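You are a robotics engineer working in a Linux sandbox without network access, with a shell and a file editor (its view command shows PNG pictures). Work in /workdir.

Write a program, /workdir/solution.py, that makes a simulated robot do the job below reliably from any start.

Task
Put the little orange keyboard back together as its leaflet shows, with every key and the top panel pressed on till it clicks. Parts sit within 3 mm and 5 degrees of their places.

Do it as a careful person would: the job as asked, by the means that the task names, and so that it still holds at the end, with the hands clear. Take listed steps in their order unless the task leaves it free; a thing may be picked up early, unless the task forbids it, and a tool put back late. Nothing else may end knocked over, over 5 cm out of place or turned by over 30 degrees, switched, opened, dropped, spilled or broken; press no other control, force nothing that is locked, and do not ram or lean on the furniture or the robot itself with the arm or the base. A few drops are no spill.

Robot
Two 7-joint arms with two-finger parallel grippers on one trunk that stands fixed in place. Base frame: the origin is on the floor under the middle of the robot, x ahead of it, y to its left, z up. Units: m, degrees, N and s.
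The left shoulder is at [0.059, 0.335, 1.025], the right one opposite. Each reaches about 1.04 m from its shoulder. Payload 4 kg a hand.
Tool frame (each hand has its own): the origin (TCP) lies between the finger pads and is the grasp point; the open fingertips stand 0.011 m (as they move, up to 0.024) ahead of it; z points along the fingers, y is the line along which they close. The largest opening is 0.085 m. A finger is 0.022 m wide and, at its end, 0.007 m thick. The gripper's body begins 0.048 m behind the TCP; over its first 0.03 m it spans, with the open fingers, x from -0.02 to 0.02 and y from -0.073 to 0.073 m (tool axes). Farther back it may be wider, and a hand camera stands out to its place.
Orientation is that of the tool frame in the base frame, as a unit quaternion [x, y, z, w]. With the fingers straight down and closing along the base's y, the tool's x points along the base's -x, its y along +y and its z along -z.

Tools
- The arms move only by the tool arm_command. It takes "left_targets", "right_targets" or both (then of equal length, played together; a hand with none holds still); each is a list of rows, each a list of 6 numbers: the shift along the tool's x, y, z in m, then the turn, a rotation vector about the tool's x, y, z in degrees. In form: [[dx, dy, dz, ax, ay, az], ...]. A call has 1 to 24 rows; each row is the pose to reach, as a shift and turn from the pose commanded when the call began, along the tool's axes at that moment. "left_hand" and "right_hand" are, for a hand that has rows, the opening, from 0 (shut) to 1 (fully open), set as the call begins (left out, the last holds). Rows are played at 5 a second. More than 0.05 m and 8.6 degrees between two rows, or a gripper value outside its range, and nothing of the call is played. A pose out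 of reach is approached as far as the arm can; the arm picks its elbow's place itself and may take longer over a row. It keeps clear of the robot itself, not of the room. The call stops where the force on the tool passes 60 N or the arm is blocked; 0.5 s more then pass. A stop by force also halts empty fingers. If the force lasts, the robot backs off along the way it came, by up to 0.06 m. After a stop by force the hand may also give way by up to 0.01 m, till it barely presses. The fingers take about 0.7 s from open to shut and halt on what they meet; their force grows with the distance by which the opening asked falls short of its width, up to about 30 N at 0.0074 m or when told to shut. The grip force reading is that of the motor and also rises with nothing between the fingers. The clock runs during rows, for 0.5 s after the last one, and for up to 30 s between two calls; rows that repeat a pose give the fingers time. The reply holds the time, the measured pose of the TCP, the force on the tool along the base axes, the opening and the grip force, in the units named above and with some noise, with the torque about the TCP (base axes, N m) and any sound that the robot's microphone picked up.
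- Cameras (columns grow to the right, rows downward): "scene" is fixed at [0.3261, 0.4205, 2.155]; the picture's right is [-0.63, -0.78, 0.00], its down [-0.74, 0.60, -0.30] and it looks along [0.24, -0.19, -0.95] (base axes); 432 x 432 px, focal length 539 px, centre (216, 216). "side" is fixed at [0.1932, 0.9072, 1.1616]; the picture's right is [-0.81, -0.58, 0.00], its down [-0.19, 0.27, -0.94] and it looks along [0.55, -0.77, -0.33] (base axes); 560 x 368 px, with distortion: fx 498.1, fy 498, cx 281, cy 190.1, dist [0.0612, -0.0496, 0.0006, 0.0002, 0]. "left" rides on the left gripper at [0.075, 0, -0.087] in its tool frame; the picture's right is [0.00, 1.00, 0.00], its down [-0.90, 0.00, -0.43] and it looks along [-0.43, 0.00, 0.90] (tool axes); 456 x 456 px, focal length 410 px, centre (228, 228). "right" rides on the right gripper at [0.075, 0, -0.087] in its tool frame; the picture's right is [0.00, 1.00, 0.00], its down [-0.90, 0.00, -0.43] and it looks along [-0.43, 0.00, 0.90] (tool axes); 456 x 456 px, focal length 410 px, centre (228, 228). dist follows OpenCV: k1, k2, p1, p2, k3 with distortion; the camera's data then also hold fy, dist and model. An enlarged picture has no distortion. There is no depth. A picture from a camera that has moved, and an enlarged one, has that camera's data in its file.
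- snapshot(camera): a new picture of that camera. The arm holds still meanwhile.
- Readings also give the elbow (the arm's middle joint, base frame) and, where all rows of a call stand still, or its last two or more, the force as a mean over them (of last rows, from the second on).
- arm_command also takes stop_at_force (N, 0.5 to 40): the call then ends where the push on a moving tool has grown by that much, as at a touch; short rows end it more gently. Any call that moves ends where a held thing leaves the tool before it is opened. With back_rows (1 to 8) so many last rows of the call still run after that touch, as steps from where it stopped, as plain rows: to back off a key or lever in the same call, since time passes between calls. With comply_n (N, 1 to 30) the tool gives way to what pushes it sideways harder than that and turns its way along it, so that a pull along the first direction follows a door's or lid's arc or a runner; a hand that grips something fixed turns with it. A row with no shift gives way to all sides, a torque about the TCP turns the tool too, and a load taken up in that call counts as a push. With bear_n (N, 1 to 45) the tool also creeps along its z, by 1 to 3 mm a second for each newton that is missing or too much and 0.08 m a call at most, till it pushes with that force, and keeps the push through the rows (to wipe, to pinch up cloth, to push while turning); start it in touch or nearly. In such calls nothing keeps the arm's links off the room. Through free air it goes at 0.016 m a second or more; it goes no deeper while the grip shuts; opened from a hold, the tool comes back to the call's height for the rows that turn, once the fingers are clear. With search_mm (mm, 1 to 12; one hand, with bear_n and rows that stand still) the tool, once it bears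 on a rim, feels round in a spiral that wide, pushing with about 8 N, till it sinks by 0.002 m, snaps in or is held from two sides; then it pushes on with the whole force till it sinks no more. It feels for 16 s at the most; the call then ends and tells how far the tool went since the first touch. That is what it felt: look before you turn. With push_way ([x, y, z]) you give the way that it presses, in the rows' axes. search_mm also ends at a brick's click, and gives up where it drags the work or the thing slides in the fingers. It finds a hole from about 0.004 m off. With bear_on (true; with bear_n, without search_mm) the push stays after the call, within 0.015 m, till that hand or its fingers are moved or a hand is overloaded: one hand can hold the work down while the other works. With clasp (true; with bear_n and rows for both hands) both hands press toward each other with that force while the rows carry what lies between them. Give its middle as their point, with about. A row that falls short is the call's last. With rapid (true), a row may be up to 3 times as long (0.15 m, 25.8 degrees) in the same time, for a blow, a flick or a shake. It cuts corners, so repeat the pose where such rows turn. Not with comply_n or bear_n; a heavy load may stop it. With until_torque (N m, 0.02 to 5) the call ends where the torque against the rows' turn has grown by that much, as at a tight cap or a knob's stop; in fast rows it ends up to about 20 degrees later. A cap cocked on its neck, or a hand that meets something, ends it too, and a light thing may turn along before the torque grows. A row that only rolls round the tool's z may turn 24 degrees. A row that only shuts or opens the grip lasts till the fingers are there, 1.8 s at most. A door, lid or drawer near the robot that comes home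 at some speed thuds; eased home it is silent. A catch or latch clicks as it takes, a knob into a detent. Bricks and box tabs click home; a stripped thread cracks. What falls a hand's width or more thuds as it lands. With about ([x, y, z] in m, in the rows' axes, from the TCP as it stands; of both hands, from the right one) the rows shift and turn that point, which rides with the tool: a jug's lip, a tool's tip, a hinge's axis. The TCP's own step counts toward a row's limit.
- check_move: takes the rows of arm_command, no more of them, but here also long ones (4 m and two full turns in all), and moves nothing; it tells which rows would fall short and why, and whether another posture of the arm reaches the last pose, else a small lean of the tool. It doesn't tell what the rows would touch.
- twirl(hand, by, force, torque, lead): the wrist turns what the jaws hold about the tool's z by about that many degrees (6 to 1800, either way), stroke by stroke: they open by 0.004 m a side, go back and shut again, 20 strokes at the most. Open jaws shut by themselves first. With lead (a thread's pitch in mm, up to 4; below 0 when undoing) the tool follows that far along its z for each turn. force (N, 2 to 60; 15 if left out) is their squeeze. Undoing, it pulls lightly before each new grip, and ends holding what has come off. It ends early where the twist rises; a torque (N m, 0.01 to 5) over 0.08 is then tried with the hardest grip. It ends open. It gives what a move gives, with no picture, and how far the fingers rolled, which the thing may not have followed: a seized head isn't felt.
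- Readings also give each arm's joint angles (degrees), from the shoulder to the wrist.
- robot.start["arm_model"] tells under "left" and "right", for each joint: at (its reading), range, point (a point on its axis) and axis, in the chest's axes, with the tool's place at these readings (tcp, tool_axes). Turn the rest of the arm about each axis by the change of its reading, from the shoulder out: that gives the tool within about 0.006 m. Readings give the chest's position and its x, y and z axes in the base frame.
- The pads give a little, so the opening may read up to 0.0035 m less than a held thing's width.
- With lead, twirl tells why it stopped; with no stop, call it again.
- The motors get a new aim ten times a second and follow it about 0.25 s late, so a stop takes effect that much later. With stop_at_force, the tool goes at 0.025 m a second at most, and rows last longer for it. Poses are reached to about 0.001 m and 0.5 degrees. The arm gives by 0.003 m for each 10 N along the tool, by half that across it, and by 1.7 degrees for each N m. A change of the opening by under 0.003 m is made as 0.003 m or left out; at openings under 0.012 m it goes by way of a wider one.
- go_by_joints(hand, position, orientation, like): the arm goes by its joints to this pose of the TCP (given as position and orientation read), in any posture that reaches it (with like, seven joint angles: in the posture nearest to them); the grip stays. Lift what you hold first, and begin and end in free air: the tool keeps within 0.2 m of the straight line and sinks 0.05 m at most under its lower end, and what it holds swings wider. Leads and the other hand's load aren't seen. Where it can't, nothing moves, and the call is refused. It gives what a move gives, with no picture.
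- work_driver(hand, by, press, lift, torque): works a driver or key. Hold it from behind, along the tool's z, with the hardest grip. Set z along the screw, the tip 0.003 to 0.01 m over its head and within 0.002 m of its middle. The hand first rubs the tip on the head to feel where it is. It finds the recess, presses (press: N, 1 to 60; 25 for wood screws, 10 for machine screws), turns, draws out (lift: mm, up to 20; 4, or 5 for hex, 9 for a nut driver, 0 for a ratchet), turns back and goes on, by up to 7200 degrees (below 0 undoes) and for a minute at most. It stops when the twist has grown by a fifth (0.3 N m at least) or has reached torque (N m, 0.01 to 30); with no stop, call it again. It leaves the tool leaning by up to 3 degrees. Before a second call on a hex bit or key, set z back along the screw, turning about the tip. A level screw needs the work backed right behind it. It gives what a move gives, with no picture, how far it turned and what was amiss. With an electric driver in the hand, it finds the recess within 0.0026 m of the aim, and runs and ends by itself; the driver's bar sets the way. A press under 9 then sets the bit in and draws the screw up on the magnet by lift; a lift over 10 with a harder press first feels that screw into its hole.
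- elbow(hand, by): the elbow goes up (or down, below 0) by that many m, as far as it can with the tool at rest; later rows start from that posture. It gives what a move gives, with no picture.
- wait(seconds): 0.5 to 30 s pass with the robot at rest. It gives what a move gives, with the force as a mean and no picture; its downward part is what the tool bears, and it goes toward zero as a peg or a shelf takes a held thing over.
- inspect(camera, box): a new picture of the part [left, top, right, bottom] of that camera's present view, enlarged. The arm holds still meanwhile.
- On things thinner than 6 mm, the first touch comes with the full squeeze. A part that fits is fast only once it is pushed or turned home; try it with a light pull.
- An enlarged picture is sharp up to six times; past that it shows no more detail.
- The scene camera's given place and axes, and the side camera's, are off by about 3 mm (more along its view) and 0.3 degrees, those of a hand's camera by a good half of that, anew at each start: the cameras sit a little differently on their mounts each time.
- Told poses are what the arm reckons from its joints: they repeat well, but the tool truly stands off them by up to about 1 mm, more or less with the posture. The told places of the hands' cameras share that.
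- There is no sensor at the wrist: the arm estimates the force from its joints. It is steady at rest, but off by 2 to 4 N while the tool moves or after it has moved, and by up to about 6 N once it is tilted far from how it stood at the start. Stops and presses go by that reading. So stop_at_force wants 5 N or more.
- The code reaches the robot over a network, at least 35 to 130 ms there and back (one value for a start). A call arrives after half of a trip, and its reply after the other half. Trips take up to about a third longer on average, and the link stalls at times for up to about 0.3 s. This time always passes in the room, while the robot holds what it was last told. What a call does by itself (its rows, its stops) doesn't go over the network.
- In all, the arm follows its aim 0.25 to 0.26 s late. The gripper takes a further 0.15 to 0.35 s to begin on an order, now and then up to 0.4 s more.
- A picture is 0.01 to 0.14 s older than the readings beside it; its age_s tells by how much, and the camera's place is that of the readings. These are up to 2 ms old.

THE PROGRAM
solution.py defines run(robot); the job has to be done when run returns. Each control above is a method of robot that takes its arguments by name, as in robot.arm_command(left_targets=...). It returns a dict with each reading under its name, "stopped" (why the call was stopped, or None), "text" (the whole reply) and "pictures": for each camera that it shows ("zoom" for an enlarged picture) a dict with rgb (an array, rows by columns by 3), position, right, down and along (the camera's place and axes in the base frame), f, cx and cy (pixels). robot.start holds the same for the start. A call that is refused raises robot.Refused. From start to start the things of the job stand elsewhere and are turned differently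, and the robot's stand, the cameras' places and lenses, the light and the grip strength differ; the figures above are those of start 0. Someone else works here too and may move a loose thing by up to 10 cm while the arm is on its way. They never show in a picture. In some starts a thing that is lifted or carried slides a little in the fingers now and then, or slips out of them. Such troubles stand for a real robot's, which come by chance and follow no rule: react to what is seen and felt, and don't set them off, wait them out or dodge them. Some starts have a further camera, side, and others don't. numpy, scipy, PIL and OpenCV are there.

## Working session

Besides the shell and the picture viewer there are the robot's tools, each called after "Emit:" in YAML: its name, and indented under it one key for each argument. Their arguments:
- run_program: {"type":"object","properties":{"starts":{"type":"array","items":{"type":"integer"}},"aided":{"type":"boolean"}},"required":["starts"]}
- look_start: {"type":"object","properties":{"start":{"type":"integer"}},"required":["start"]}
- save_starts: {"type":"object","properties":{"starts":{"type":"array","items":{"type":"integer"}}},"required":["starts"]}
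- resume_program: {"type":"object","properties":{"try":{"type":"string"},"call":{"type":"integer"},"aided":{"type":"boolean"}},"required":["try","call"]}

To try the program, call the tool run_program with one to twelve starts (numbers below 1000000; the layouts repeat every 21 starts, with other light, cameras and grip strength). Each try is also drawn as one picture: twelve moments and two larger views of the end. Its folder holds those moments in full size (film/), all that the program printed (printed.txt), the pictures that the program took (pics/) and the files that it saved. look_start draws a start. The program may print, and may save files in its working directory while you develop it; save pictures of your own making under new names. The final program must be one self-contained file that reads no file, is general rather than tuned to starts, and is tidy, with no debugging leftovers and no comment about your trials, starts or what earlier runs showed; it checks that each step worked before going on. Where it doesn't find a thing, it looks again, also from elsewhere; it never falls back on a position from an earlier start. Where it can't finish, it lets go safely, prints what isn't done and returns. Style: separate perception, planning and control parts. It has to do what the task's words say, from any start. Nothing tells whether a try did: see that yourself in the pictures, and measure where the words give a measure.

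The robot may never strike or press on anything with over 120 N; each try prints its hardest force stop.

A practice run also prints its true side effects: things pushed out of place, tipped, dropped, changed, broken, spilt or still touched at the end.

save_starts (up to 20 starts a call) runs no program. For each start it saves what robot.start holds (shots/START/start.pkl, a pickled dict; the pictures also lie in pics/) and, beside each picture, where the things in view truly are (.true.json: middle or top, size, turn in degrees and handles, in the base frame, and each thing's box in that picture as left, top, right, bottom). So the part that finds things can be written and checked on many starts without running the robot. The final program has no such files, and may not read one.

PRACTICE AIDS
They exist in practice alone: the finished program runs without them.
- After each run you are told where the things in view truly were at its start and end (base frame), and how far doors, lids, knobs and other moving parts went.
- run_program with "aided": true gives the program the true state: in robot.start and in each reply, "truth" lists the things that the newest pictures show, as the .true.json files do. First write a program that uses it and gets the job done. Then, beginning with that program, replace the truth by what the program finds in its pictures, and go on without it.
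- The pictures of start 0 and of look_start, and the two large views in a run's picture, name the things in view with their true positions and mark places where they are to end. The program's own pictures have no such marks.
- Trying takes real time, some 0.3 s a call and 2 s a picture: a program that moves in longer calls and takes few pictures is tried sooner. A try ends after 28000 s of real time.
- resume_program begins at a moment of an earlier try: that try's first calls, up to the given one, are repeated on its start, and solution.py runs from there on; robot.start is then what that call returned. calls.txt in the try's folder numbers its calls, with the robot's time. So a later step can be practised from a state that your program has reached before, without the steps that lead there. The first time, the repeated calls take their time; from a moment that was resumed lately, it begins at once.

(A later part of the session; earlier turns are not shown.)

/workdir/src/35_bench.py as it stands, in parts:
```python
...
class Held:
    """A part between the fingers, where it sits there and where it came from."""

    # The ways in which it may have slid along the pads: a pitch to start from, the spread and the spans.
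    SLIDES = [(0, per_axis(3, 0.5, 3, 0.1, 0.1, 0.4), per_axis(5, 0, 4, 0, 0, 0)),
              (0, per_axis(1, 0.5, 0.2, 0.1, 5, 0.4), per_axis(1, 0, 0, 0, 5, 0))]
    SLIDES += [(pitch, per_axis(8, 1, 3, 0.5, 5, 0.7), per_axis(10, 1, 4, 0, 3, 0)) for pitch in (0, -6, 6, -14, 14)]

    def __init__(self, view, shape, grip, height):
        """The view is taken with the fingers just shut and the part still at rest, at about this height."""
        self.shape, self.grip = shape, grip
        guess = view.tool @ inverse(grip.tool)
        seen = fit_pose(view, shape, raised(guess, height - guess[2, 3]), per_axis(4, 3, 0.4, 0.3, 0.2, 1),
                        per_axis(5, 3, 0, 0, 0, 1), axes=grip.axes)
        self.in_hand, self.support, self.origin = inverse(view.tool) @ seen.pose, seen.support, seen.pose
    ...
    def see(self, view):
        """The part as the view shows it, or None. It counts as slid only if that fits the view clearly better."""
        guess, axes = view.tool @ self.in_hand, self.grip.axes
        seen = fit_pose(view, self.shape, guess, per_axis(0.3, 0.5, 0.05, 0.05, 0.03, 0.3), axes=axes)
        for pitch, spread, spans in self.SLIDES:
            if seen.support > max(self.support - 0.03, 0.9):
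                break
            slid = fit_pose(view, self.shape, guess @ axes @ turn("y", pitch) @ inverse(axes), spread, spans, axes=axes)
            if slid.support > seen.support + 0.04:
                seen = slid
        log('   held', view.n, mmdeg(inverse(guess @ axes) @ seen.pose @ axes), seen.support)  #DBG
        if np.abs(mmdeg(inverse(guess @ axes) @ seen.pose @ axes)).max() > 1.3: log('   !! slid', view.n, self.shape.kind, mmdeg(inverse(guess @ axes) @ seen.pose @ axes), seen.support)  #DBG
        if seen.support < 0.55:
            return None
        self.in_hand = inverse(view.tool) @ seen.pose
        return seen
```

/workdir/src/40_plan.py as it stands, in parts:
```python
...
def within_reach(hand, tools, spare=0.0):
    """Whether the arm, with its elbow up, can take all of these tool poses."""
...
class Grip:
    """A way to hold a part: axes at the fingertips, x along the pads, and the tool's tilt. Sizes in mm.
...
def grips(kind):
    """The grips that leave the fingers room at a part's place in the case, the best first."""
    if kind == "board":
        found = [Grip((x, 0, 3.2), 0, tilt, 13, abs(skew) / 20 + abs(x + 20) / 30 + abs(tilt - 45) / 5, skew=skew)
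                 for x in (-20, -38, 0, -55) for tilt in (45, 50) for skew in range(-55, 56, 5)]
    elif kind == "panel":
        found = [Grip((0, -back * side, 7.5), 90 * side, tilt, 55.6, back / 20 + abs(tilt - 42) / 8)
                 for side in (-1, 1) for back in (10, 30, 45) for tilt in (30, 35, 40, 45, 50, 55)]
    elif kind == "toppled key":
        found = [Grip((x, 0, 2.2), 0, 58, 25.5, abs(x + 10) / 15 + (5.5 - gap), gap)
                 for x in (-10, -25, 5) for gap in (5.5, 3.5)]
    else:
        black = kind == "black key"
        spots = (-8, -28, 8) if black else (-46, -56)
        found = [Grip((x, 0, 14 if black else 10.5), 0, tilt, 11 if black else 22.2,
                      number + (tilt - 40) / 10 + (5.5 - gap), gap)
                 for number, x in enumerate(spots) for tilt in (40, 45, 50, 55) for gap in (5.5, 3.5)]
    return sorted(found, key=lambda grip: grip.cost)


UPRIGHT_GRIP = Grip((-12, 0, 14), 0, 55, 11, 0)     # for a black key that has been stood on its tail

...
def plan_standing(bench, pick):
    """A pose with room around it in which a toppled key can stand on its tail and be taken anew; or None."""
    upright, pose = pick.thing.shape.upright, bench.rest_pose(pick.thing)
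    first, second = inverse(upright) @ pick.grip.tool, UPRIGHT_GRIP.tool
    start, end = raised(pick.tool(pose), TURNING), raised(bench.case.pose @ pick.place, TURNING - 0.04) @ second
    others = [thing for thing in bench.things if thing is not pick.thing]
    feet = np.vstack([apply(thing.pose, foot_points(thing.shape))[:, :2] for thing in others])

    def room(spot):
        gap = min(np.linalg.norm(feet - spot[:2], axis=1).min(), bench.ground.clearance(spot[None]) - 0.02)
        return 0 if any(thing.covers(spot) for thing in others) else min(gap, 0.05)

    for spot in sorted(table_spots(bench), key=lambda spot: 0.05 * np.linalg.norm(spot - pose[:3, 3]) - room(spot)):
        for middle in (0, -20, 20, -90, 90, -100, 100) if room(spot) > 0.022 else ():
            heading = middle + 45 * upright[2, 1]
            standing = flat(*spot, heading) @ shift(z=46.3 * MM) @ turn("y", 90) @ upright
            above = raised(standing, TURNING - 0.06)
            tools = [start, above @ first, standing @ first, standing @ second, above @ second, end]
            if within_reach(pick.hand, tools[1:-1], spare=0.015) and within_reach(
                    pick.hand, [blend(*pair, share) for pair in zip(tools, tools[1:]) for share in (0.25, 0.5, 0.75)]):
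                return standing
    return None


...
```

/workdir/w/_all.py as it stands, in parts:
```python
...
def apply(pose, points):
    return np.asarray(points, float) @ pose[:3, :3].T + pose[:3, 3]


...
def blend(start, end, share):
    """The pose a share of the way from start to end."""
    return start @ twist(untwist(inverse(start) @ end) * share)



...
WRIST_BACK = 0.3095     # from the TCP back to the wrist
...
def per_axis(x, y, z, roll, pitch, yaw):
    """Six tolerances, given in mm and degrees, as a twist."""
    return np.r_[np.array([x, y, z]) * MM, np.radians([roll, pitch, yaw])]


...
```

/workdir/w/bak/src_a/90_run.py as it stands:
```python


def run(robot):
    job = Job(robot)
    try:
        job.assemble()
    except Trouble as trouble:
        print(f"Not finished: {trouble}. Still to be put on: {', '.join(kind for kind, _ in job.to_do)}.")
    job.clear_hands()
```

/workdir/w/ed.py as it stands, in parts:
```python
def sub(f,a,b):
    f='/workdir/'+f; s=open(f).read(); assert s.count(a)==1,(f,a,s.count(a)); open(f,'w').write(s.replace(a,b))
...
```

```bash
cd /workdir && cat src/60_job.py src/90_run.py
```

```text
# ======================================================================================
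# The job
# ======================================================================================

SURVEY_HEIGHT = 0.45
SURVEY_SPOTS = [(0.74, 0.08), (0.74, 0.28), (0.74, 0.48), (0.74, -0.12), (0.74, -0.32),
                (0.60, -0.32), (0.60, -0.12), (0.60, 0.08), (0.60, 0.28), (0.60, 0.48),
                (0.80, 0.56), (0.83, 0.38), (0.80, 0.18), (0.80, -0.2), (0.82, -0.42)]
TRIES = 8


class Job:
    def __init__(self, robot):
        self.arms = {hand: Arm(robot, hand) for hand in SHOULDERS}
        self.arm = None         # the arm at work; the other is parked
        self.bench = Bench()
        self.held = None
        self.vacant = None      # where on the table the part that was taken last has lain
        self.at_place = False   # whether the next part has been let go at its place
        self.to_do = [(kind, place) for kind, places in LEAFLET for place in places]
        self.fastened = []      # the keys and the panel, once they are home
        self.silent = []        # the kinds of those that made no click

    @property
    def travel_level(self):
        return (self.bench.table_z or max(USUAL_TABLE_HEIGHTS)) + 0.11

    @property
    def clicks(self):
        """The clicks that were heard since the last part was done, less the pops of parts that came loose."""
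        return sum(arm.snaps - arm.pops for arm in self.arms.values())

    def use(self, hand):
        if self.arm not in (None, self.arms[hand]):
            self.arm.park(self.travel_level)
        self.arm = self.arms[hand]
        return self.arm

    # ---- looking ----

    def look_down(self, x, y, height=SURVEY_HEIGHT, hands=SHOULDERS):
        """A picture from above a spot, or from as near to it as an arm gets."""
        z = (self.bench.table_z or USUAL_TABLE_HEIGHTS[0]) + height
        hands = sorted(hands, key=lambda hand: abs(SHOULDERS[hand][1] - y) - 0.3 * (self.arm is self.arms[hand]))
        for back, hand in itertools.product(np.arange(0, 0.3, 0.03), hands):
            tool = camera_at(x - back, y, z, tilt=CAMERA_DOWN + np.degrees(np.arctan(back / height)) / 2)
            if within_reach(hand, [tool]):
                self.use(hand).travel(tool, self.travel_level, WIDEST)
                return self.arm.look()
        raise Trouble("no arm can look at the spot")

    def missing(self):
        """The kinds of which fewer things are known than the job still needs."""
        needed = ["case"] + [kind for kind, _ in self.to_do[self.at_place:]]
        return [kind for kind in needed if len(self.bench.all_of(kind)) < needed.count(kind)]

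    def survey(self, spots, enough):
        for x, y in spots:
            view = self.look_down(x, y)
            if self.bench.table_z is None:
                self.bench.measure_height(view)
            if self.bench.table_z is not None:
                self.bench.take_in(view)
            log('survey', view.n, x, y, self.missing())  #DBG
            if enough():
                return

    def search(self, kind, near):
        """Look for a thing that isn't where it was, from there outward."""
        self.bench.may_be_toppled |= kind == "black key"
        spots = [tuple(near[:2] - (0.03, 0))] + sorted(SURVEY_SPOTS, key=lambda spot: np.linalg.norm(spot - near[:2]))
        self.survey(spots, lambda: kind not in self.missing())

    def require(self, kind):
        """Make sure that a thing of this kind is known."""
        if not self.bench.all_of(kind):
            self.search(kind, WORK_MIDDLE)
        if not self.bench.all_of(kind):
            raise Trouble(f"no {kind} is to be seen")

    def look_again(self, thing):
        """A picture from where the hand is. If the thing isn't where it was, search for it and start over."""
        view = self.arm.look()
        seen = self.bench.see_again(view, thing)
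        log('   again', view.n, thing.kind, seen and (seen.kind, mmdeg(inverse(thing.pose) @ seen.pose), round(seen.support, 2)))  #DBG
        self.bench.replace(thing, seen)
        if seen is None:
            self.search(thing.kind, thing.pose[:3, 3])
        if seen is None or seen.shape is not thing.shape or abs(wrap(yaw_of(seen.pose) - yaw_of(thing.pose))) > 10:
            raise Trouble(f"the {thing.kind} doesn't lie as it did")
        return seen

    def lose_case(self):
        self.bench.replace(self.bench.case)
        raise Trouble("the case isn't where it was")

    def feel_table(self):
        """Take the table's height from a touch on its bare top."""
        self.require("case")
        arm, tool = self.arm, bare_spot(self.bench, self.arm.hand)
        if tool is None:
            raise Trouble("no bare spot on the table")
        arm.travel(raised(tool, 0.03), self.travel_level, 0)
        touched = arm.touch_down(0.05)
        height = arm.tip[2]
        arm.nudge(0.03 * UP, 2)
        log('table', arm.hand, height * 1000, self.bench.table_z * 1000, arm.tip)  #DBG
        if not touched or abs(height - self.bench.table_z) > 0.014:
            raise Trouble("the table isn't where it was seen")
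        self.bench.set_height(height)

    # ---- sliding things within reach ----

    def slide(self, thing, is_good, cell):
        plan = plan_drag(self.bench, thing, is_good, cell)
        if plan is None:
            return False
        hand, tool, legs = plan
        log('drag', thing.kind, hand, np.array(legs) * 1000)  #DBG
        arm, from_thing = self.use(hand), inverse(self.bench.rest_pose(thing)) @ tool
        arm.travel(raised(tool, 0.13), self.travel_level, DRAG_OPENING)
        thing = self.look_again(thing)
        tool = self.bench.rest_pose(thing) @ from_thing
        arm.reach(raised(tool, 0.02))
        if arm.touch_down(0.03) and arm.miss(tool) < 4 * MM:
            start = arm.pose
            arm.drag(legs, DRAG_FORCES[thing.kind])
            thing.pose = shift(*(arm.pose - start)[:2, 3]) @ thing.pose
        arm.lift_off()
        self.bench.take_in(self.look_down(*thing.pose[:2, 3], 0.36))
        return True

    def bring_case_within_reach(self, kind, place):
        """See to it that a hand on whose side a part of this kind lies can set it on its place."""
        def is_good(case, spare=0.005):
            return any(hands.intersection(hands_for(grip, case @ place @ way, kind, spare))
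                       for grip in grips(kind) for way in ways_round(kind))

        hands = {hand for thing in self.bench.all_of(kind) for hand in SHOULDERS
                 if abs(thing.pose[1, 3] - SHOULDERS[hand][1]) < 0.42}
        for _ in range(3):
            self.require("case")
            if is_good(self.bench.case.pose, 0):
                return
            if not self.slide(self.bench.case, is_good, 8 * MM):
                break
        raise Trouble(f"the {kind}'s place is out of reach")

    def choose(self, kind, place):
        """Plan the taking of a part of this kind, after sliding one within reach if need be."""
        for _ in range(4):
            self.require(kind)
            self.bring_case_within_reach(kind, place)
            goal, things = self.bench.case.pose @ place, self.bench.all_of(kind)
            things = [thing for thing in things if not self.bench.lies_on_table(thing)] or things
            picks = [pick for pick in (plan_pick(self.bench, thing, place) for thing in things) if pick]
            best = max(picks, default=None, key=lambda pick: pick.merit - 15 * np.linalg.norm((pick.thing.pose - goal)[:2, 3]))
            if best and best.room > ROOM or not things or not self.bench.lies_on_table(things[0]):
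                break

            def is_good(pose):
                pick = plan_pick(self.bench, things[0], place, pose, spare=0.02)
                return pick is not None and pick.room > 2 * ROOM

            if things[0].kind not in DRAG_SPOTS or not self.slide(things[0], is_good, 0.02):
                break
        if best is None:
            for thing in things:
                self.bench.take_in(self.look_down(*thing.pose[:2, 3], 0.28))
            raise Trouble(f"no {kind} can be taken")
        return best

    # ---- taking a part ----

    def take(self, pick):
        arm, grip, thing = self.use(pick.hand), pick.grip, pick.thing
        log('take', thing.kind, thing.pose[:3, 3] * 1000, yaw_of(thing.pose), pick.hand, 'cost', grip.cost, 'skew', grip.skew, grip.axes[:3, 3] * 1000, 'room', pick.room * 1000)  #DBG
        arm.travel(raised(pick.tool(self.bench.rest_pose(thing)), HOVER), self.travel_level, grip.opening)
        thing = self.look_again(thing)
        pose = self.bench.rest_pose(thing)
        tool = pick.tool(pose)
        arm.reach(raised(tool, 0.03))
        arrived = arm.move(tool, stop_at_force=8) and (arm.miss(tool) < MM or arm.move(tool, stop_at_force=8))
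        view = arm.look()
        seen = fit_pose(view, thing.shape, pose, per_axis(3, 3, 1, 0.4, 0.4, 1), per_axis(3, 3, 0, 0, 0, 1))
        log('   between', view.n, arrived, mmdeg(inverse(tool) @ arm.pose), mmdeg(inverse(pose) @ seen.pose), seen.support)  #DBG
        if not arrived or seen.support < 0.65:
            arm.reach(raised(arm.pose, HOVER))
            self.look_again(thing)
            raise Trouble(f"the {thing.kind} didn't come between the fingers")
        self.bench.replace(thing)
        self.grip(thing.shape, grip, pose)
        if self.bench.lies_on_table(thing):
            self.vacant = self.held.origin

    def grip(self, shape, grip, pose):
        """Shut the fingers on a part that rests between them at about this pose."""
        self.arm.set_opening(0)
        self.held = Held(self.arm.look(), shape, grip, pose[2, 3])
        if abs(self.arm.opening - grip.width) > 2.5 * MM or self.held.support < 0.6:
            self.let_go(grip.opening)
            self.find_stray(shape, pose)
            raise Trouble(f"the grip on the {shape.kind} failed")

    def take_toppled(self, pick):
        """Stand a toppled black key on its tail, and take it from there the right way up."""
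        standing, upright = plan_standing(self.bench, pick), pick.thing.shape.upright
        if standing is None:
            raise Trouble("there is no room to stand the black key up")
        log('   !! righting', standing[:3, 3] * 1000, standing[:3, 2])  #DBG
        self.take(pick)
        arm, shape = self.arm, SHAPES["black key"]
        self.move_held(raised(self.held.origin, TURNING), stride=0.02)
        if not self.move_held(*(raised(standing, by) @ inverse(upright) for by in (TURNING - 0.06, 0.015)), stride=0.03):
            raise Trouble(f"the {arm.hand} arm was stopped on its way")
        for height in (0.006, -MM):
            self.move_held(raised(standing, height) @ inverse(upright), stop_at_force=6)
        reached = arm.pose @ self.held.in_hand @ upright
        log('   stood', mmdeg(inverse(standing) @ reached), arm.force)  #DBG
        if apart(reached, standing)[0] > 4 * MM or apart(reached, standing)[1] > 3:
            raise Trouble("the black key can't be stood on its tail")
        arm.set_opening(0.06)
        self.held, tool = None, standing @ UPRIGHT_GRIP.tool
        arm.reach(tool)
        view = arm.look()
        seen = fit_pose(view, shape, standing, per_axis(1, 3, 3, 4, 1, 1), per_axis(2, 4, 3, 4, 0, 0))
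        log('   standing', view.n, mmdeg(inverse(standing) @ seen.pose), seen.support)  #DBG
        if seen.support < 0.6:
            arm.reach(raised(arm.pose, HOVER))
            self.find_stray(shape, standing)
            raise Trouble("the black key didn't stay on its tail")
        arm.reach(seen.pose @ UPRIGHT_GRIP.tool)
        self.grip(shape, UPRIGHT_GRIP, seen.pose)
        self.move_held(raised(seen.pose, TURNING - 0.06), stride=0.02)
        self.move_held(raised(self.bench.case.pose @ pick.place, TURNING - 0.04), stride=0.03)

    def let_go(self, opening):
        self.arm.set_opening(opening)
        self.held = None
        self.arm.move(raised(self.arm.pose, 0.03))

    def find_stray(self, shape, pose):
        """Find a part that has got away near this pose, on the table or on the case."""
        kind = self.to_do[0][0]
        self.bench.may_be_toppled |= kind == "black key"
        for height in (0.3, 0.22):
            view = self.look_down(*pose[:2, 3], height)
            self.bench.take_in(view)
            if kind in self.missing() and self.bench.case:
                self.bench.find_on_case(view, shape, pose)
            log('stray', view.n, shape.kind, pose[:3, 3] * 1000, self.missing())  #DBG
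            if kind not in self.missing():
                return
        self.look_down(*(pose[:2, 3] - (0.05, 0.08)), 0.25)  #DBG
        self.look_down(*(pose[:2, 3] - (0.05, -0.08)), 0.25)  #DBG
        self.look_down(*pose[:2, 3], 0.45)  #DBG
        if kind in self.missing(): raise GiveUp(f"the {shape.kind} is lost")  #DBG

    # ---- setting it on its pegs ----

    def move_held(self, *poses, **options):
        """Move the held part through these poses, and make sure that it is still held."""
        arm, held = self.arm, self.held
        arrived = arm.move(*(pose @ inverse(held.in_hand) for pose in poses), **options)
        if arm.opening < held.grip.width - 3 * MM:
            self.held, last = None, arm.pose @ held.in_hand
            log('   !! slip', held.shape.kind, last[:3, 3] * 1000, 'from', held.origin[:3, 3] * 1000)  #DBG
            self.find_stray(held.shape, last)
            raise Trouble(f"the {held.shape.kind} left the fingers")
        return arrived

    def carry(self, goal):
        """Lift the held part and bring it over the goal, turning it only once it is under way."""
        level, part = self.bench.table_z + CARRY, self.arm.pose @ self.held.in_hand
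        start, end = raised(part, max(level - part[2, 3], 0)), raised(goal, max(level - goal[2, 3], 0))
        self.move_held(start, stride=0.02)
        poses = [shift(*(end - start)[:3, 3] / 2) @ start] if apart(start, end)[1] > 30 else []
        if not self.move_held(*poses, end, stride=0.03):
            raise Trouble(f"the {self.arm.hand} arm was stopped on its way")

    def put_back(self):
        """Lay the held part down where it has lain."""
        held = self.held
        self.carry(self.vacant)
        self.move_held(raised(self.vacant, 0.02))
        self.move_held(self.vacant, stop_at_force=6)
        self.let_go(held.grip.opening)
        self.find_stray(held.shape, self.vacant)

    def sight(self, place, slack=1):
        """Measure the held part and the case in one picture. Gives the part's pose."""
        view = self.arm.look()
        part = self.held.see(view)
        if part is None:
            raise Trouble(f"the {self.held.shape.kind} isn't to be seen in the fingers")
        if not self.bench.see_case(view, place, [(part.shape, part.pose)], slack):
            self.lose_case()
        log('   rel', mmdeg(inverse(self.bench.case.pose @ place) @ part.pose))  #DBG
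        return part.pose

    def set_on_pegs(self, place):
        """Lower the held part from station to station, going on only while it is in line, and let it go."""
        shape, steps = self.held.shape, stations(self.held.shape.kind)
        self.carry(self.bench.case.pose @ place @ steps[0])
        self.sight(place, 8)
        step, waited = int(shape.kind == "board"), 0
        for _ in range(20):
            if not can_set(self.bench, self.arm.hand, self.held, place):
                raise Trouble(f"the {shape.kind} has slid too far in the fingers")
            self.move_held(self.bench.case.pose @ place @ steps[step], stop_at_force=8)
            pose = self.sight(place)
            aside, above = misfit(shape, pose, self.bench.case.pose @ place @ steps[step])
            if step > 1 and (above > 4.5 * MM or aside > 2 * MM):
                log('   !! caught', shape.kind, step, aside * 1000, above * 1000)  #DBG
                step, waited = 1, 0
            elif step == len(steps) - 1:
                self.let_go(self.held.grip.width + 4 * MM)
                self.at_place = True
                return
            elif aside < (3 if step == 0 else 0.9 + 0.2 * waited) * MM:
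                step, waited = step + 1, 0
            else:
                waited += 1
        raise Trouble(f"the {shape.kind} doesn't go onto its pegs")

    # ---- pressing it home ----

    def take_again(self, shape, place, why):
        self.at_place = False
        self.find_stray(shape, self.bench.case.pose @ place)
        raise Trouble(f"the {shape.kind} {why}")

    def inspect(self, shape, place):
        """Make sure from above that the part lies at its place."""
        self.require("case")
        view = self.look_down(*(self.bench.case.pose @ place)[:2, 3], 0.26)
        if not self.bench.see_case(view, place, [(shape, self.bench.case.pose @ place)], 8):
            self.lose_case()
        seen, goal = self.bench.see_at_place(view, shape, place), self.bench.case.pose @ place
        if self.clicks < 1 and (seen.support < 0.65 or misfit(shape, seen.pose, goal)[0] > 2.5 * MM):
            self.take_again(shape, place, "isn't at its place")

    def press(self, place, spot):
        """Press on a spot of a part, unless it stands too high to be on its pegs. Tells whether it pressed."""
        hands = sorted(SHOULDERS, key=lambda hand: self.arms[hand] is not self.arm)
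        touch = plan_touch(self.bench.rest_pose(self.bench.case) @ place @ spot, 0, hands)
        if touch is None:
            raise Trouble("the case is out of reach")
        arm, tool = self.use(touch[0]), touch[1]
        arm.travel(raised(tool, 0.014), self.travel_level - 0.02, 0)
        at_rest, clicks = arm.force, self.clicks
        touched = arm.touch_down(0.022)
        on_pegs = touched and arm.pose[2, 3] - tool[2, 3] < 5.5 * MM
        log('   touch', touched, (arm.pose - tool)[:3, 3] * 1000)  #DBG
        if on_pegs and self.clicks <= clicks:
            arm.press(at_rest)
        log('   pressed', clicks, self.clicks, (arm.pose - tool)[:3, 3] * 1000)  #DBG
        arm.lift_off()
        return on_pegs

    def press_loose_ones(self, place, clicks):
        """If a part was heard to come loose, press those around a place till there are so many clicks."""
        for kind, other in sorted(self.fastened, key=lambda part: apart(part[1], place)[0])[:4]:
            if self.clicks < clicks and any(arm.pops for arm in self.arms.values()):
                log('   !! press again', kind)  #DBG
                self.press(other, press_spots(kind)[0])

    def press_home(self, shape, place):
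        self.press_loose_ones(place, 0)
        for spot in press_spots(shape.kind) * 2:
            if self.clicks < 1 and not self.press(place, spot):
                self.take_again(shape, place, "doesn't sit on its pegs")
            self.press_loose_ones(place, 1)

    def fit_part(self, kind, place):
        shape = SHAPES[kind]
        if self.held:
            self.put_back()
        if not self.at_place:
            pick = self.choose(kind, place)
            if pick.thing.kind == "toppled key":
                self.take_toppled(pick)
            else:
                self.take(pick)
            self.set_on_pegs(pick.place)
        self.inspect(shape, place)
        if kind != "board":
            if self.clicks < 1:
                self.press_home(shape, place)
                self.inspect(shape, place)
            self.silent += [kind] * (self.clicks < 1)
            self.fastened.append((kind, place))
        self.bench.seat(shape, place)
        self.at_place = False
        for arm in self.arms.values():
            arm.snaps = arm.pops = 0

    # ---- all of it ----

    def persist(self, step, *arguments):
        """Take a step, and take it again if it runs into trouble."""
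        for attempt in range(1, TRIES + 1):
            try:
                return step(*arguments)
            except Trouble as trouble:
                log('TROUBLE', trouble)  #DBG
                if attempt == TRIES:
                    raise

    def assemble(self):
        for arm in self.arms.values():
            self.persist(arm.park, self.travel_level)
        self.persist(self.survey, SURVEY_SPOTS, lambda: not self.missing())
        self.persist(self.feel_table)
        while self.to_do:
            self.persist(self.fit_part, *self.to_do[0])
            self.to_do.pop(0)

    def clear_hands(self):
        if self.held:
            self.persist(lambda: self.held and self.put_back())
        if self.arm:
            self.persist(self.arm.park, self.travel_level)


def run(robot):
    job = Job(robot)
    try:
        job.assemble()
    except GiveUp as trouble: print('GAVE UP', trouble, len(job.to_do))  #DBG
    except Trouble as trouble:
        print(f"Not finished: {trouble}. Still to be put on: {', '.join(kind for kind, _ in job.to_do)}.")
    for kind in job.silent:
        print(f"No click was heard when a {kind} was pressed on.")
    try:
        job.clear_hands()
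    except Trouble as trouble:
        print(f"The hands may not be clear: {trouble}.")
```

```bash
cd /workdir && cat w/build.py w/dbg.py w/res.py w/ed.py w/dev.py w/t18.py; ls; ls w; nproc
```

```text
import sys,glob,re
# usage: build.py [final] [extra.py]
final='final' in sys.argv
src=''.join(open(f).read() for f in sorted(glob.glob('/workdir/src/[0-9]*.py')))
if final:
    src=''.join(l for l in src.splitlines(True) if not l.rstrip().endswith('#DBG'))
else:
    src+='\n\n'+open('/workdir/w/dbg.py').read()
    for f in sys.argv[1:]: src+='\n\n'+open('/workdir/w/'+f).read()
compile(src,'s','exec'); open('/workdir/solution.py','w').write(src); print(len(src.splitlines()),'lines')
import pickle, time
np.set_printoptions(precision=2, suppress=True, linewidth=170)
def mmdeg(T):
    t = untwist(T); return np.r_[t[:3] * 1000, np.degrees(t[3:])]
_log = open('log.txt', 'w')
def log(*a):
    a = [('%.3f' % x if isinstance(x, (float, np.floating)) else x) for x in a]
    print(*a, file=_log, flush=True)
    if a[0] == 'TROUBLE' or '!!' in a[0]: print(_n[0], *a)
_look = Arm.look
_n = [0]
def _dbg_look(self):
    reply = self.robot.snapshot(camera=self.hand)
    _n[0] += 1
    pic = dict(reply["pictures"][self.hand]); pic['opening'] = self.opening; pic['truth'] = reply.get('truth'); pic['tcp'] = self.pose; pic['hand'] = self.hand
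    v = self.view(reply["pictures"][self.hand]); v.n = _n[0]; pic['mount'] = inverse(v.tool) @ v.pose
    if self.mount is None: log('   !! no mount', self.hand)
    rgb = pic['rgb']; pic['rgb'] = cv2.imencode('.png', rgb)[1]
    pickle.dump(pic, open('v%03d.pkl' % _n[0], 'wb'))
    return v
Arm.look = _dbg_look

_read = Arm.read
_trace = open('trace.txt', 'w')
def _dbg_read(self, reply):
    _read(self, reply)
    import sys as _s
    f = _s._getframe(1); names = []
    while f and len(names) < 7:
        names.append(f.f_code.co_name); f = f.f_back
    names = [n for n in names if n not in ('call', 'play', 'move', 'reach', 'fit_part', 'assemble', 'run', '<module>', '_run_code')][:3]
    print('%6.1f' % reply['time'], self.hand[0], np.round(self.pose[:3, 3] * 1000).astype(int), 'yaw %d' % yaw_of(self.pose), 'w %.1f' % (self.opening * 1000), 'J', np.round(self.joints).astype(int), 'E', np.round(np.array(reply[self.hand + '_elbow']) * 100).astype(int), 'F', np.round(self.force).astype(int), *names, file=_trace, flush=True)
    for l in reply['text'].splitlines():
        if 'leant' in l or 'left the' in l or 'touched' in l: log('      !!', reply['time'], l[:160])
Arm.read = _dbg_read

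class GiveUp(Exception): pass
_init = Job.__init__
def _resumed(self, robot):
    _init(self, robot)
    for kind, place in self.to_do[:DONE]:
        self.bench.assembly = self.bench.assembly.joined(SHAPES[kind].moved(place))
    self.fastened = self.to_do[1:DONE]
    for arm in self.arms.values(): arm.snaps = arm.pops = 0
    self.to_do = self.to_do[DONE:]
Job.__init__ = _resumed
def sub(f,a,b):
    f='/workdir/'+f; s=open(f).read(); assert s.count(a)==1,(f,a,s.count(a)); open(f,'w').write(s.replace(a,b))
def cut(f,a,b,new=''):
    "replace from a up to (not including) b"
    f='/workdir/'+f; s=open(f).read(); assert s.count(a)==1,(f,a,s.count(a)); i=s.index(a); j=len(s) if b is None else s.index(b,i+1); open(f,'w').write(s[:i]+new+s[j:])
import sys,pickle,glob,json,time,os
_src=''.join(open(f).read() for f in sorted(glob.glob('/workdir/src/[0-8]*.py')))
exec(compile(_src,'/workdir/w/_all.py','exec')); open('/workdir/w/_all.py','w').write(_src)
np.set_printoptions(precision=2,suppress=True,linewidth=170)
sys.path.insert(0,'/workdir/w')
from mont import mont
def lp(f): return pickle.load(open(f,'rb'))
def mmdeg(T):
    t=untwist(T); return np.r_[t[:3]*1000,np.degrees(t[3:])]
def draw(view,items,s=2,others=()):
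    im=cv2.resize(view.rgb[...,::-1].astype(np.uint8),None,fx=s,fy=s,interpolation=cv2.INTER_CUBIC)
    for shape,pose in items:
        m=EdgeModel(view,shape,pose,others)
        if len(m.points)<2: continue
        off,clear,_=m.measure(pose,1.5)
        for p,o,c in zip(m.lay(pose)[0],off,clear):
            cv2.circle(im,tuple(np.round(((p+.5)*s-.5)*8).astype(int)),9,(0,255,0) if c>.3 and abs(o)<1.2 else (0,0,255),-1,cv2.LINE_AA,3)
    cs,_=cv2.findContours(cv2.resize(view.free,None,fx=s,fy=s,interpolation=0),cv2.RETR_LIST,cv2.CHAIN_APPROX_NONE); cv2.drawContours(im,cs,-1,(255,120,0),1)
    return im
def lv(f,mount=None):
    p=lp(f); p['rgb']=cv2.imdecode(p['rgb'],1); v=View(p,p['tcp'],p.get('mount',CAMERA_MOUNT@shift(z=p.get('ahead',0))) if mount is None else mount,p['opening']); v.n=f[-7:-4]; v.truth=p['truth']; v.tcp=p['tcp']; v.opening=p['opening']
    if isinstance(v.truth,dict): v.truth=v.truth['things']
    return v
def rectify(v,pose,z,xr,yr,s=5,grid=10):
    X,Y=np.meshgrid(np.arange(xr[1],xr[0],-1/s),np.arange(yr[1],yr[0],-1/s),indexing='ij')
    P=apply(pose,np.dstack([X,Y,np.full_like(X,z)])/1000)
    px=v.project(P).astype(np.float32); im=cv2.remap(v.rgb,px[...,0],px[...,1],cv2.INTER_CUBIC).clip(0,255).astype(np.uint8)[...,::-1].copy()
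    for x in range(int(np.ceil(xr[0]/grid))*grid,xr[1],grid):
        for y in range(int(np.ceil(yr[0]/grid))*grid,yr[1],grid):
            cv2.drawMarker(im,(int((yr[1]-y)*s),int((xr[1]-x)*s)),(255,255,0) if x and y else (0,0,255),0,5)
    return im
def optshape(mk,q,obs,iters=5,prior=1.0,spread=None,reach=2.5):
    q=np.array(q,float);n=len(q);q0=q.copy(); spread=ON_TABLE if spread is None else spread
    obs=[(v,P,P) for v,P in obs]
    for it in range(iters):
        sh=mk(q); D=[]
        for i in range(n):
            s2=mk(q+np.eye(n)[i]*0.002); s3=mk(q-np.eye(n)[i]*0.002)
            D.append((s2.points-sh.points)/0.002 if len(s2.points)==len(sh.points) else (sh.points-s3.points)/0.002)
        A=np.eye(n)*prior;b=prior*(q0-q);R=[];SU=[]
        for j,(v,P,P0) in enumerate(obs):
            f=fit_pose(v,sh,flat(P[0,3],P[1,3],P0[2,3],yaw_of(P)),spread); P=f.pose; obs[j]=(v,P,P0); SU.append(f.support)
            m=EdgeModel(v,sh,P); o,c,S=m.measure(P,reach)
            idx=[np.argmin(np.linalg.norm(sh.points-p,axis=1)) for p in m.points]
            J=np.stack([(S[:,:3]*d[idx]).sum(1) for d in D],1); w=c/(1+(o/0.8)**2)
            N=S.T@(S*w[:,None])+np.diag(1/spread**2); K=S.T@(J*w[:,None]); Ni=np.linalg.inv(N)
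            A+=J.T@(J*w[:,None])-K.T@Ni@K; b+=J.T@(w*o)-K.T@Ni@(S.T@(w*o)-untwist(inverse(flat(P[0,3],P[1,3],P0[2,3],yaw_of(P)))@P)/spread**2); R.append(np.sqrt(np.average(o**2,weights=c)))
        q=q+np.linalg.solve(A,b); print(q,'rms %.2f sup %.2f z %.1f'%(np.mean(R),np.mean(SU),np.mean([(P[2,3]-P0[2,3]) for v,P,P0 in obs])*1000))
    return q,[(v,P) for v,P,_ in obs]
def log(*a): print(*[('%.3f' % x if isinstance(x, (float, np.floating)) else x) for x in a])
def assembly(n):
    a=SHAPES['case']
    for k,p in [(k,p) for k,ps in LEAFLET for p in ps][:n]: a=a.joined(SHAPES[k].moved(p))
    return a

import functools,re
@functools.lru_cache(None)
def mounts(start):
    st=lp('/workdir/shots/%d/start.pkl'%start); out={}
    for h in ('left','right'):
        T=shift(*st[h+'_position']); T[:3,:3]=Rotation.from_quat(st[h+'_orientation']).as_matrix()
        m=true_mount(st['pictures'][h],T,st[h+'_gripper_width']); out[h[0]]=m[0] if isinstance(m,tuple) else m
    return out
@functools.lru_cache(None)
def _tr(run):
    W=[l.replace('[',' ').replace(']',' ').split() for l in open('/workdir/runs/%s/trace.txt'%run)]
    return [w[1] for w in W],np.array([w[2:5] for w in W],float)
def lvc(run,n):
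    f='/workdir/runs/%s/v%03d.pkl'%(run,n); p=lp(f)
    if 'mount' in p: return lv(f)
    H,P=_tr(run); h=H[np.abs(P-p['tcp'][:3,3]*1000).max(1).argmin()]
    v=lv(f,mounts(int(run.split('start')[1]))[h]); v.hand=h; return v
from dev import *
import dev
dev.log=lambda *a:None
import multiprocessing as mp
def one(run):
    out=[]; h=None
    for l in open('/workdir/runs/%s/log.txt'%run):
        if l.startswith('take'):
            kind=l[5:l.index(' [')]; ax=[float(x) for x in re.findall(r'\[([^\]]*)\]',l)[1].split()]
        elif l.startswith('   gripped'):
            v=lvc(run,int(l.split()[1])); tilt=round(np.degrees(np.arccos(-v.tool[2,2])))
            gs=[g for g in grips(kind) if np.allclose(g.axes[:3,3]*1000,ax,atol=.1)] or [Grip(ax,0,tilt,11,0)]
            g=min(gs,key=lambda g:abs(g.tool[2,2]-v.tool[2,2])); h=Held(v,SHAPES[kind],g,0.7398) if kind in SHAPES else None
        elif l.startswith('   held') and h:
            n=int(l.split()[1]); v=lvc(run,n); guess,axes=v.tool@h.in_hand,h.grip.axes
            s=fit_pose(v,h.shape,guess,per_axis(0.3, 0.5, 0.05, 0.05, 0.03, 0.3),axes=axes)
            if s.support<0.96:
                F=[fit_pose(v,h.shape,guess@axes@turn('y',p)@inverse(axes),a,b,axes=axes) for p,a,b in h.SLIDES[:3]]
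                if max(f.support for f in F)>s.support+0.03: out.append('%s %3d %-9s ref %.2f fix %.2f  '%(run[4:],n,kind,h.support,s.support)+'  '.join('%.2f %s'%(f.support,mmdeg(inverse(guess@axes)@f.pose@axes)[[0,2,4]].round(1)) for f in F))
            h.see(v)
    return out
if __name__=='__main__':
    with mp.Pool(4) as p:
        for o in p.map(one,sys.argv[1:]): print('\n'.join(o))
pics
runs
shots
solution.py
src
start0
w
_all.py
a.png
b.png
ba.py
bak
base.py
build.py
c.png
corr0.pkl
dbg.py
dev.py
e1.py
e2.py
e3.py
e4.py
e5.py
ed.py
m2.py
man.py
mont.py
n.py
res.py
t1.py
t10.py
t11.py
t12.py
t13.py
t14.py
t15.py
t16.py
t17.py
t18.py
t2.py
t3.py
t4.py
t5.py
t6.py
t7.py
t8.py
t9.py
tri.py
x1.py
x2.py
x3.py
x4.py
x5.py
x6.py
x7.py
2
```

```bash
cd /workdir && cp -r src w/bak/src_c && cat > /tmp/e.py <<'EOF'
import sys; sys.path.insert(0,'/workdir/w')
from ed import *
sub('src/40_plan.py','spots = (-8, -28, 8) if black','spots = (-20, -28, -4) if black')
sub('src/40_plan.py','UPRIGHT_GRIP = Grip((-12, 0, 14), 0, 55, 11, 0)','UPRIGHT_GRIP = Grip((-16, 0, 14), 0, 55, 11, 0)')
sub('src/35_bench.py','''    SLIDES = [(0, per_axis(3, 0.5, 3, 0.1, 0.1, 0.4), per_axis(5, 0, 4, 0, 0, 0)),
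              (0, per_axis(1, 0.5, 0.2, 0.1, 5, 0.4), per_axis(1, 0, 0, 0, 5, 0))]
''','''    SLIDES = [(0, per_axis(1, 0.5, 0.2, 0.1, 5, 0.4), per_axis(1, 0, 0, 0, 5, 0)),
              (0, per_axis(3, 0.5, 3, 0.1, 0.1, 0.4), per_axis(5, 0, 4, 0, 0, 0))]
''')
sub('src/35_bench.py','''        for pitch, spread, spans in self.SLIDES:
            if seen.support > max(self.support - 0.03, 0.9):
                break
''','''        to_beat = seen.support + 0.07
        for pitch, spread, spans in self.SLIDES:
            if seen.support > 0.9:
                break
''')
sub('src/35_bench.py','''            if slid.support > seen.support + 0.04:
                seen = slid
''','''            if slid.support > to_beat:
                seen, to_beat = slid, slid.support + 0.04
''')
sub('src/40_plan.py','''            if within_reach(pick.hand, tools[1:-1], spare=0.015) and within_reach(
                    pick.hand, [blend(*pair, share) for pair in zip(tools, tools[1:]) for share in (0.25, 0.5, 0.75)]):
                return standing
''','''            between = [blend(*pair, share) for pair in zip(tools, tools[1:]) for share in (0.25, 0.5, 0.75)]
            if (all(abs(apply(tool, (0, 0, -WRIST_BACK))[1]) < 0.45 for tool in tools[1:-1])
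                    and within_reach(pick.hand, tools[1:-1], spare=0.015) and within_reach(pick.hand, between)):
                return standing
''')
EOF
python3 /tmp/e.py && cat w/t16.py && cd w && timeout 550 python3 t16.py | tail -40
```

```text
from t5 import *
b=bench_of(4); b.may_be_toppled=True; b.ground.distance[:]=np.maximum(np.arange(200)*0.004+0.35-0.5,0)[:,None]
b.things=[t for t in b.things if t.kind!='board' and not (t.kind=='black key' and t.pose[0,3]>0.7 and t.pose[1,3]>0)]
for side in (0,1):
  for x,y,yaw in ((0.681,0.485,-24),(0.7,-0.42,30),(0.75,0.55,60),(0.6,0.55,-10),(0.75,-0.4,-50)):
    t=Thing(TOPPLED_KEYS[side],flat(x,y,0.74,yaw)); b.things.append(t); t0=time.time()
    p=plan_pick(b,t,LEAFLET[1][1][0]); r=p and plan_standing(b,p)
    print(side,x,y,p and (p.hand,p.grip.axes[0,3],p.grip.cost,round(p.room*1000,1)),r is not None and (r[:3,3],round(yaw_of(r@inverse(t.shape.upright)@p.grip.tool)),round(yaw_of(r@UPRIGHT_GRIP.tool))),'%.1fs'%(time.time()-t0))
    b.things.pop()
0 0.681 0.485 ('left', np.float64(0.005), 1.0, np.float64(2.1)) (array([0.65, 0.54, 0.79]), -55, -145) 0.6s
0 0.7 -0.42 ('right', np.float64(-0.01), 0.0, np.float64(14.3)) (array([ 0.63, -0.45,  0.79]), 145, 55) 0.5s
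0 0.75 0.55 ('left', np.float64(-0.01), 0.0, np.float64(15.1)) (array([0.65, 0.54, 0.79]), -55, -145) 0.8s
0 0.6 0.55 ('left', np.float64(-0.01), 0.0, np.float64(14.6)) (array([0.61, 0.55, 0.79]), -45, -135) 0.3s
0 0.75 -0.4 ('right', np.float64(0.005), 1.0, np.float64(4.7)) (array([ 0.61, -0.17,  0.79]), -45, -135) 1.1s
1 0.681 0.485 ('left', np.float64(0.005), 1.0, np.float64(2.1)) (array([0.63, 0.55, 0.79]), -145, -55) 0.4s
1 0.7 -0.42 ('right', np.float64(-0.01), 0.0, np.float64(14.3)) (array([ 0.65, -0.44,  0.79]), 55, 145) 0.4s
1 0.75 0.55 ('left', np.float64(-0.01), 0.0, np.float64(15.1)) (array([0.59, 0.29, 0.79]), 45, 135) 1.8s
1 0.6 0.55 ('left', np.float64(-0.01), 0.0, np.float64(14.6)) (array([0.59, 0.55, 0.79]), -135, -45) 0.3s
1 0.75 -0.4 ('right', np.float64(0.005), 1.0, np.float64(4.7)) (array([ 0.65, -0.44,  0.79]), 55, 145) 0.7s
```

```bash
cd /workdir && python3 w/build.py
```

```text
1801 lines
```

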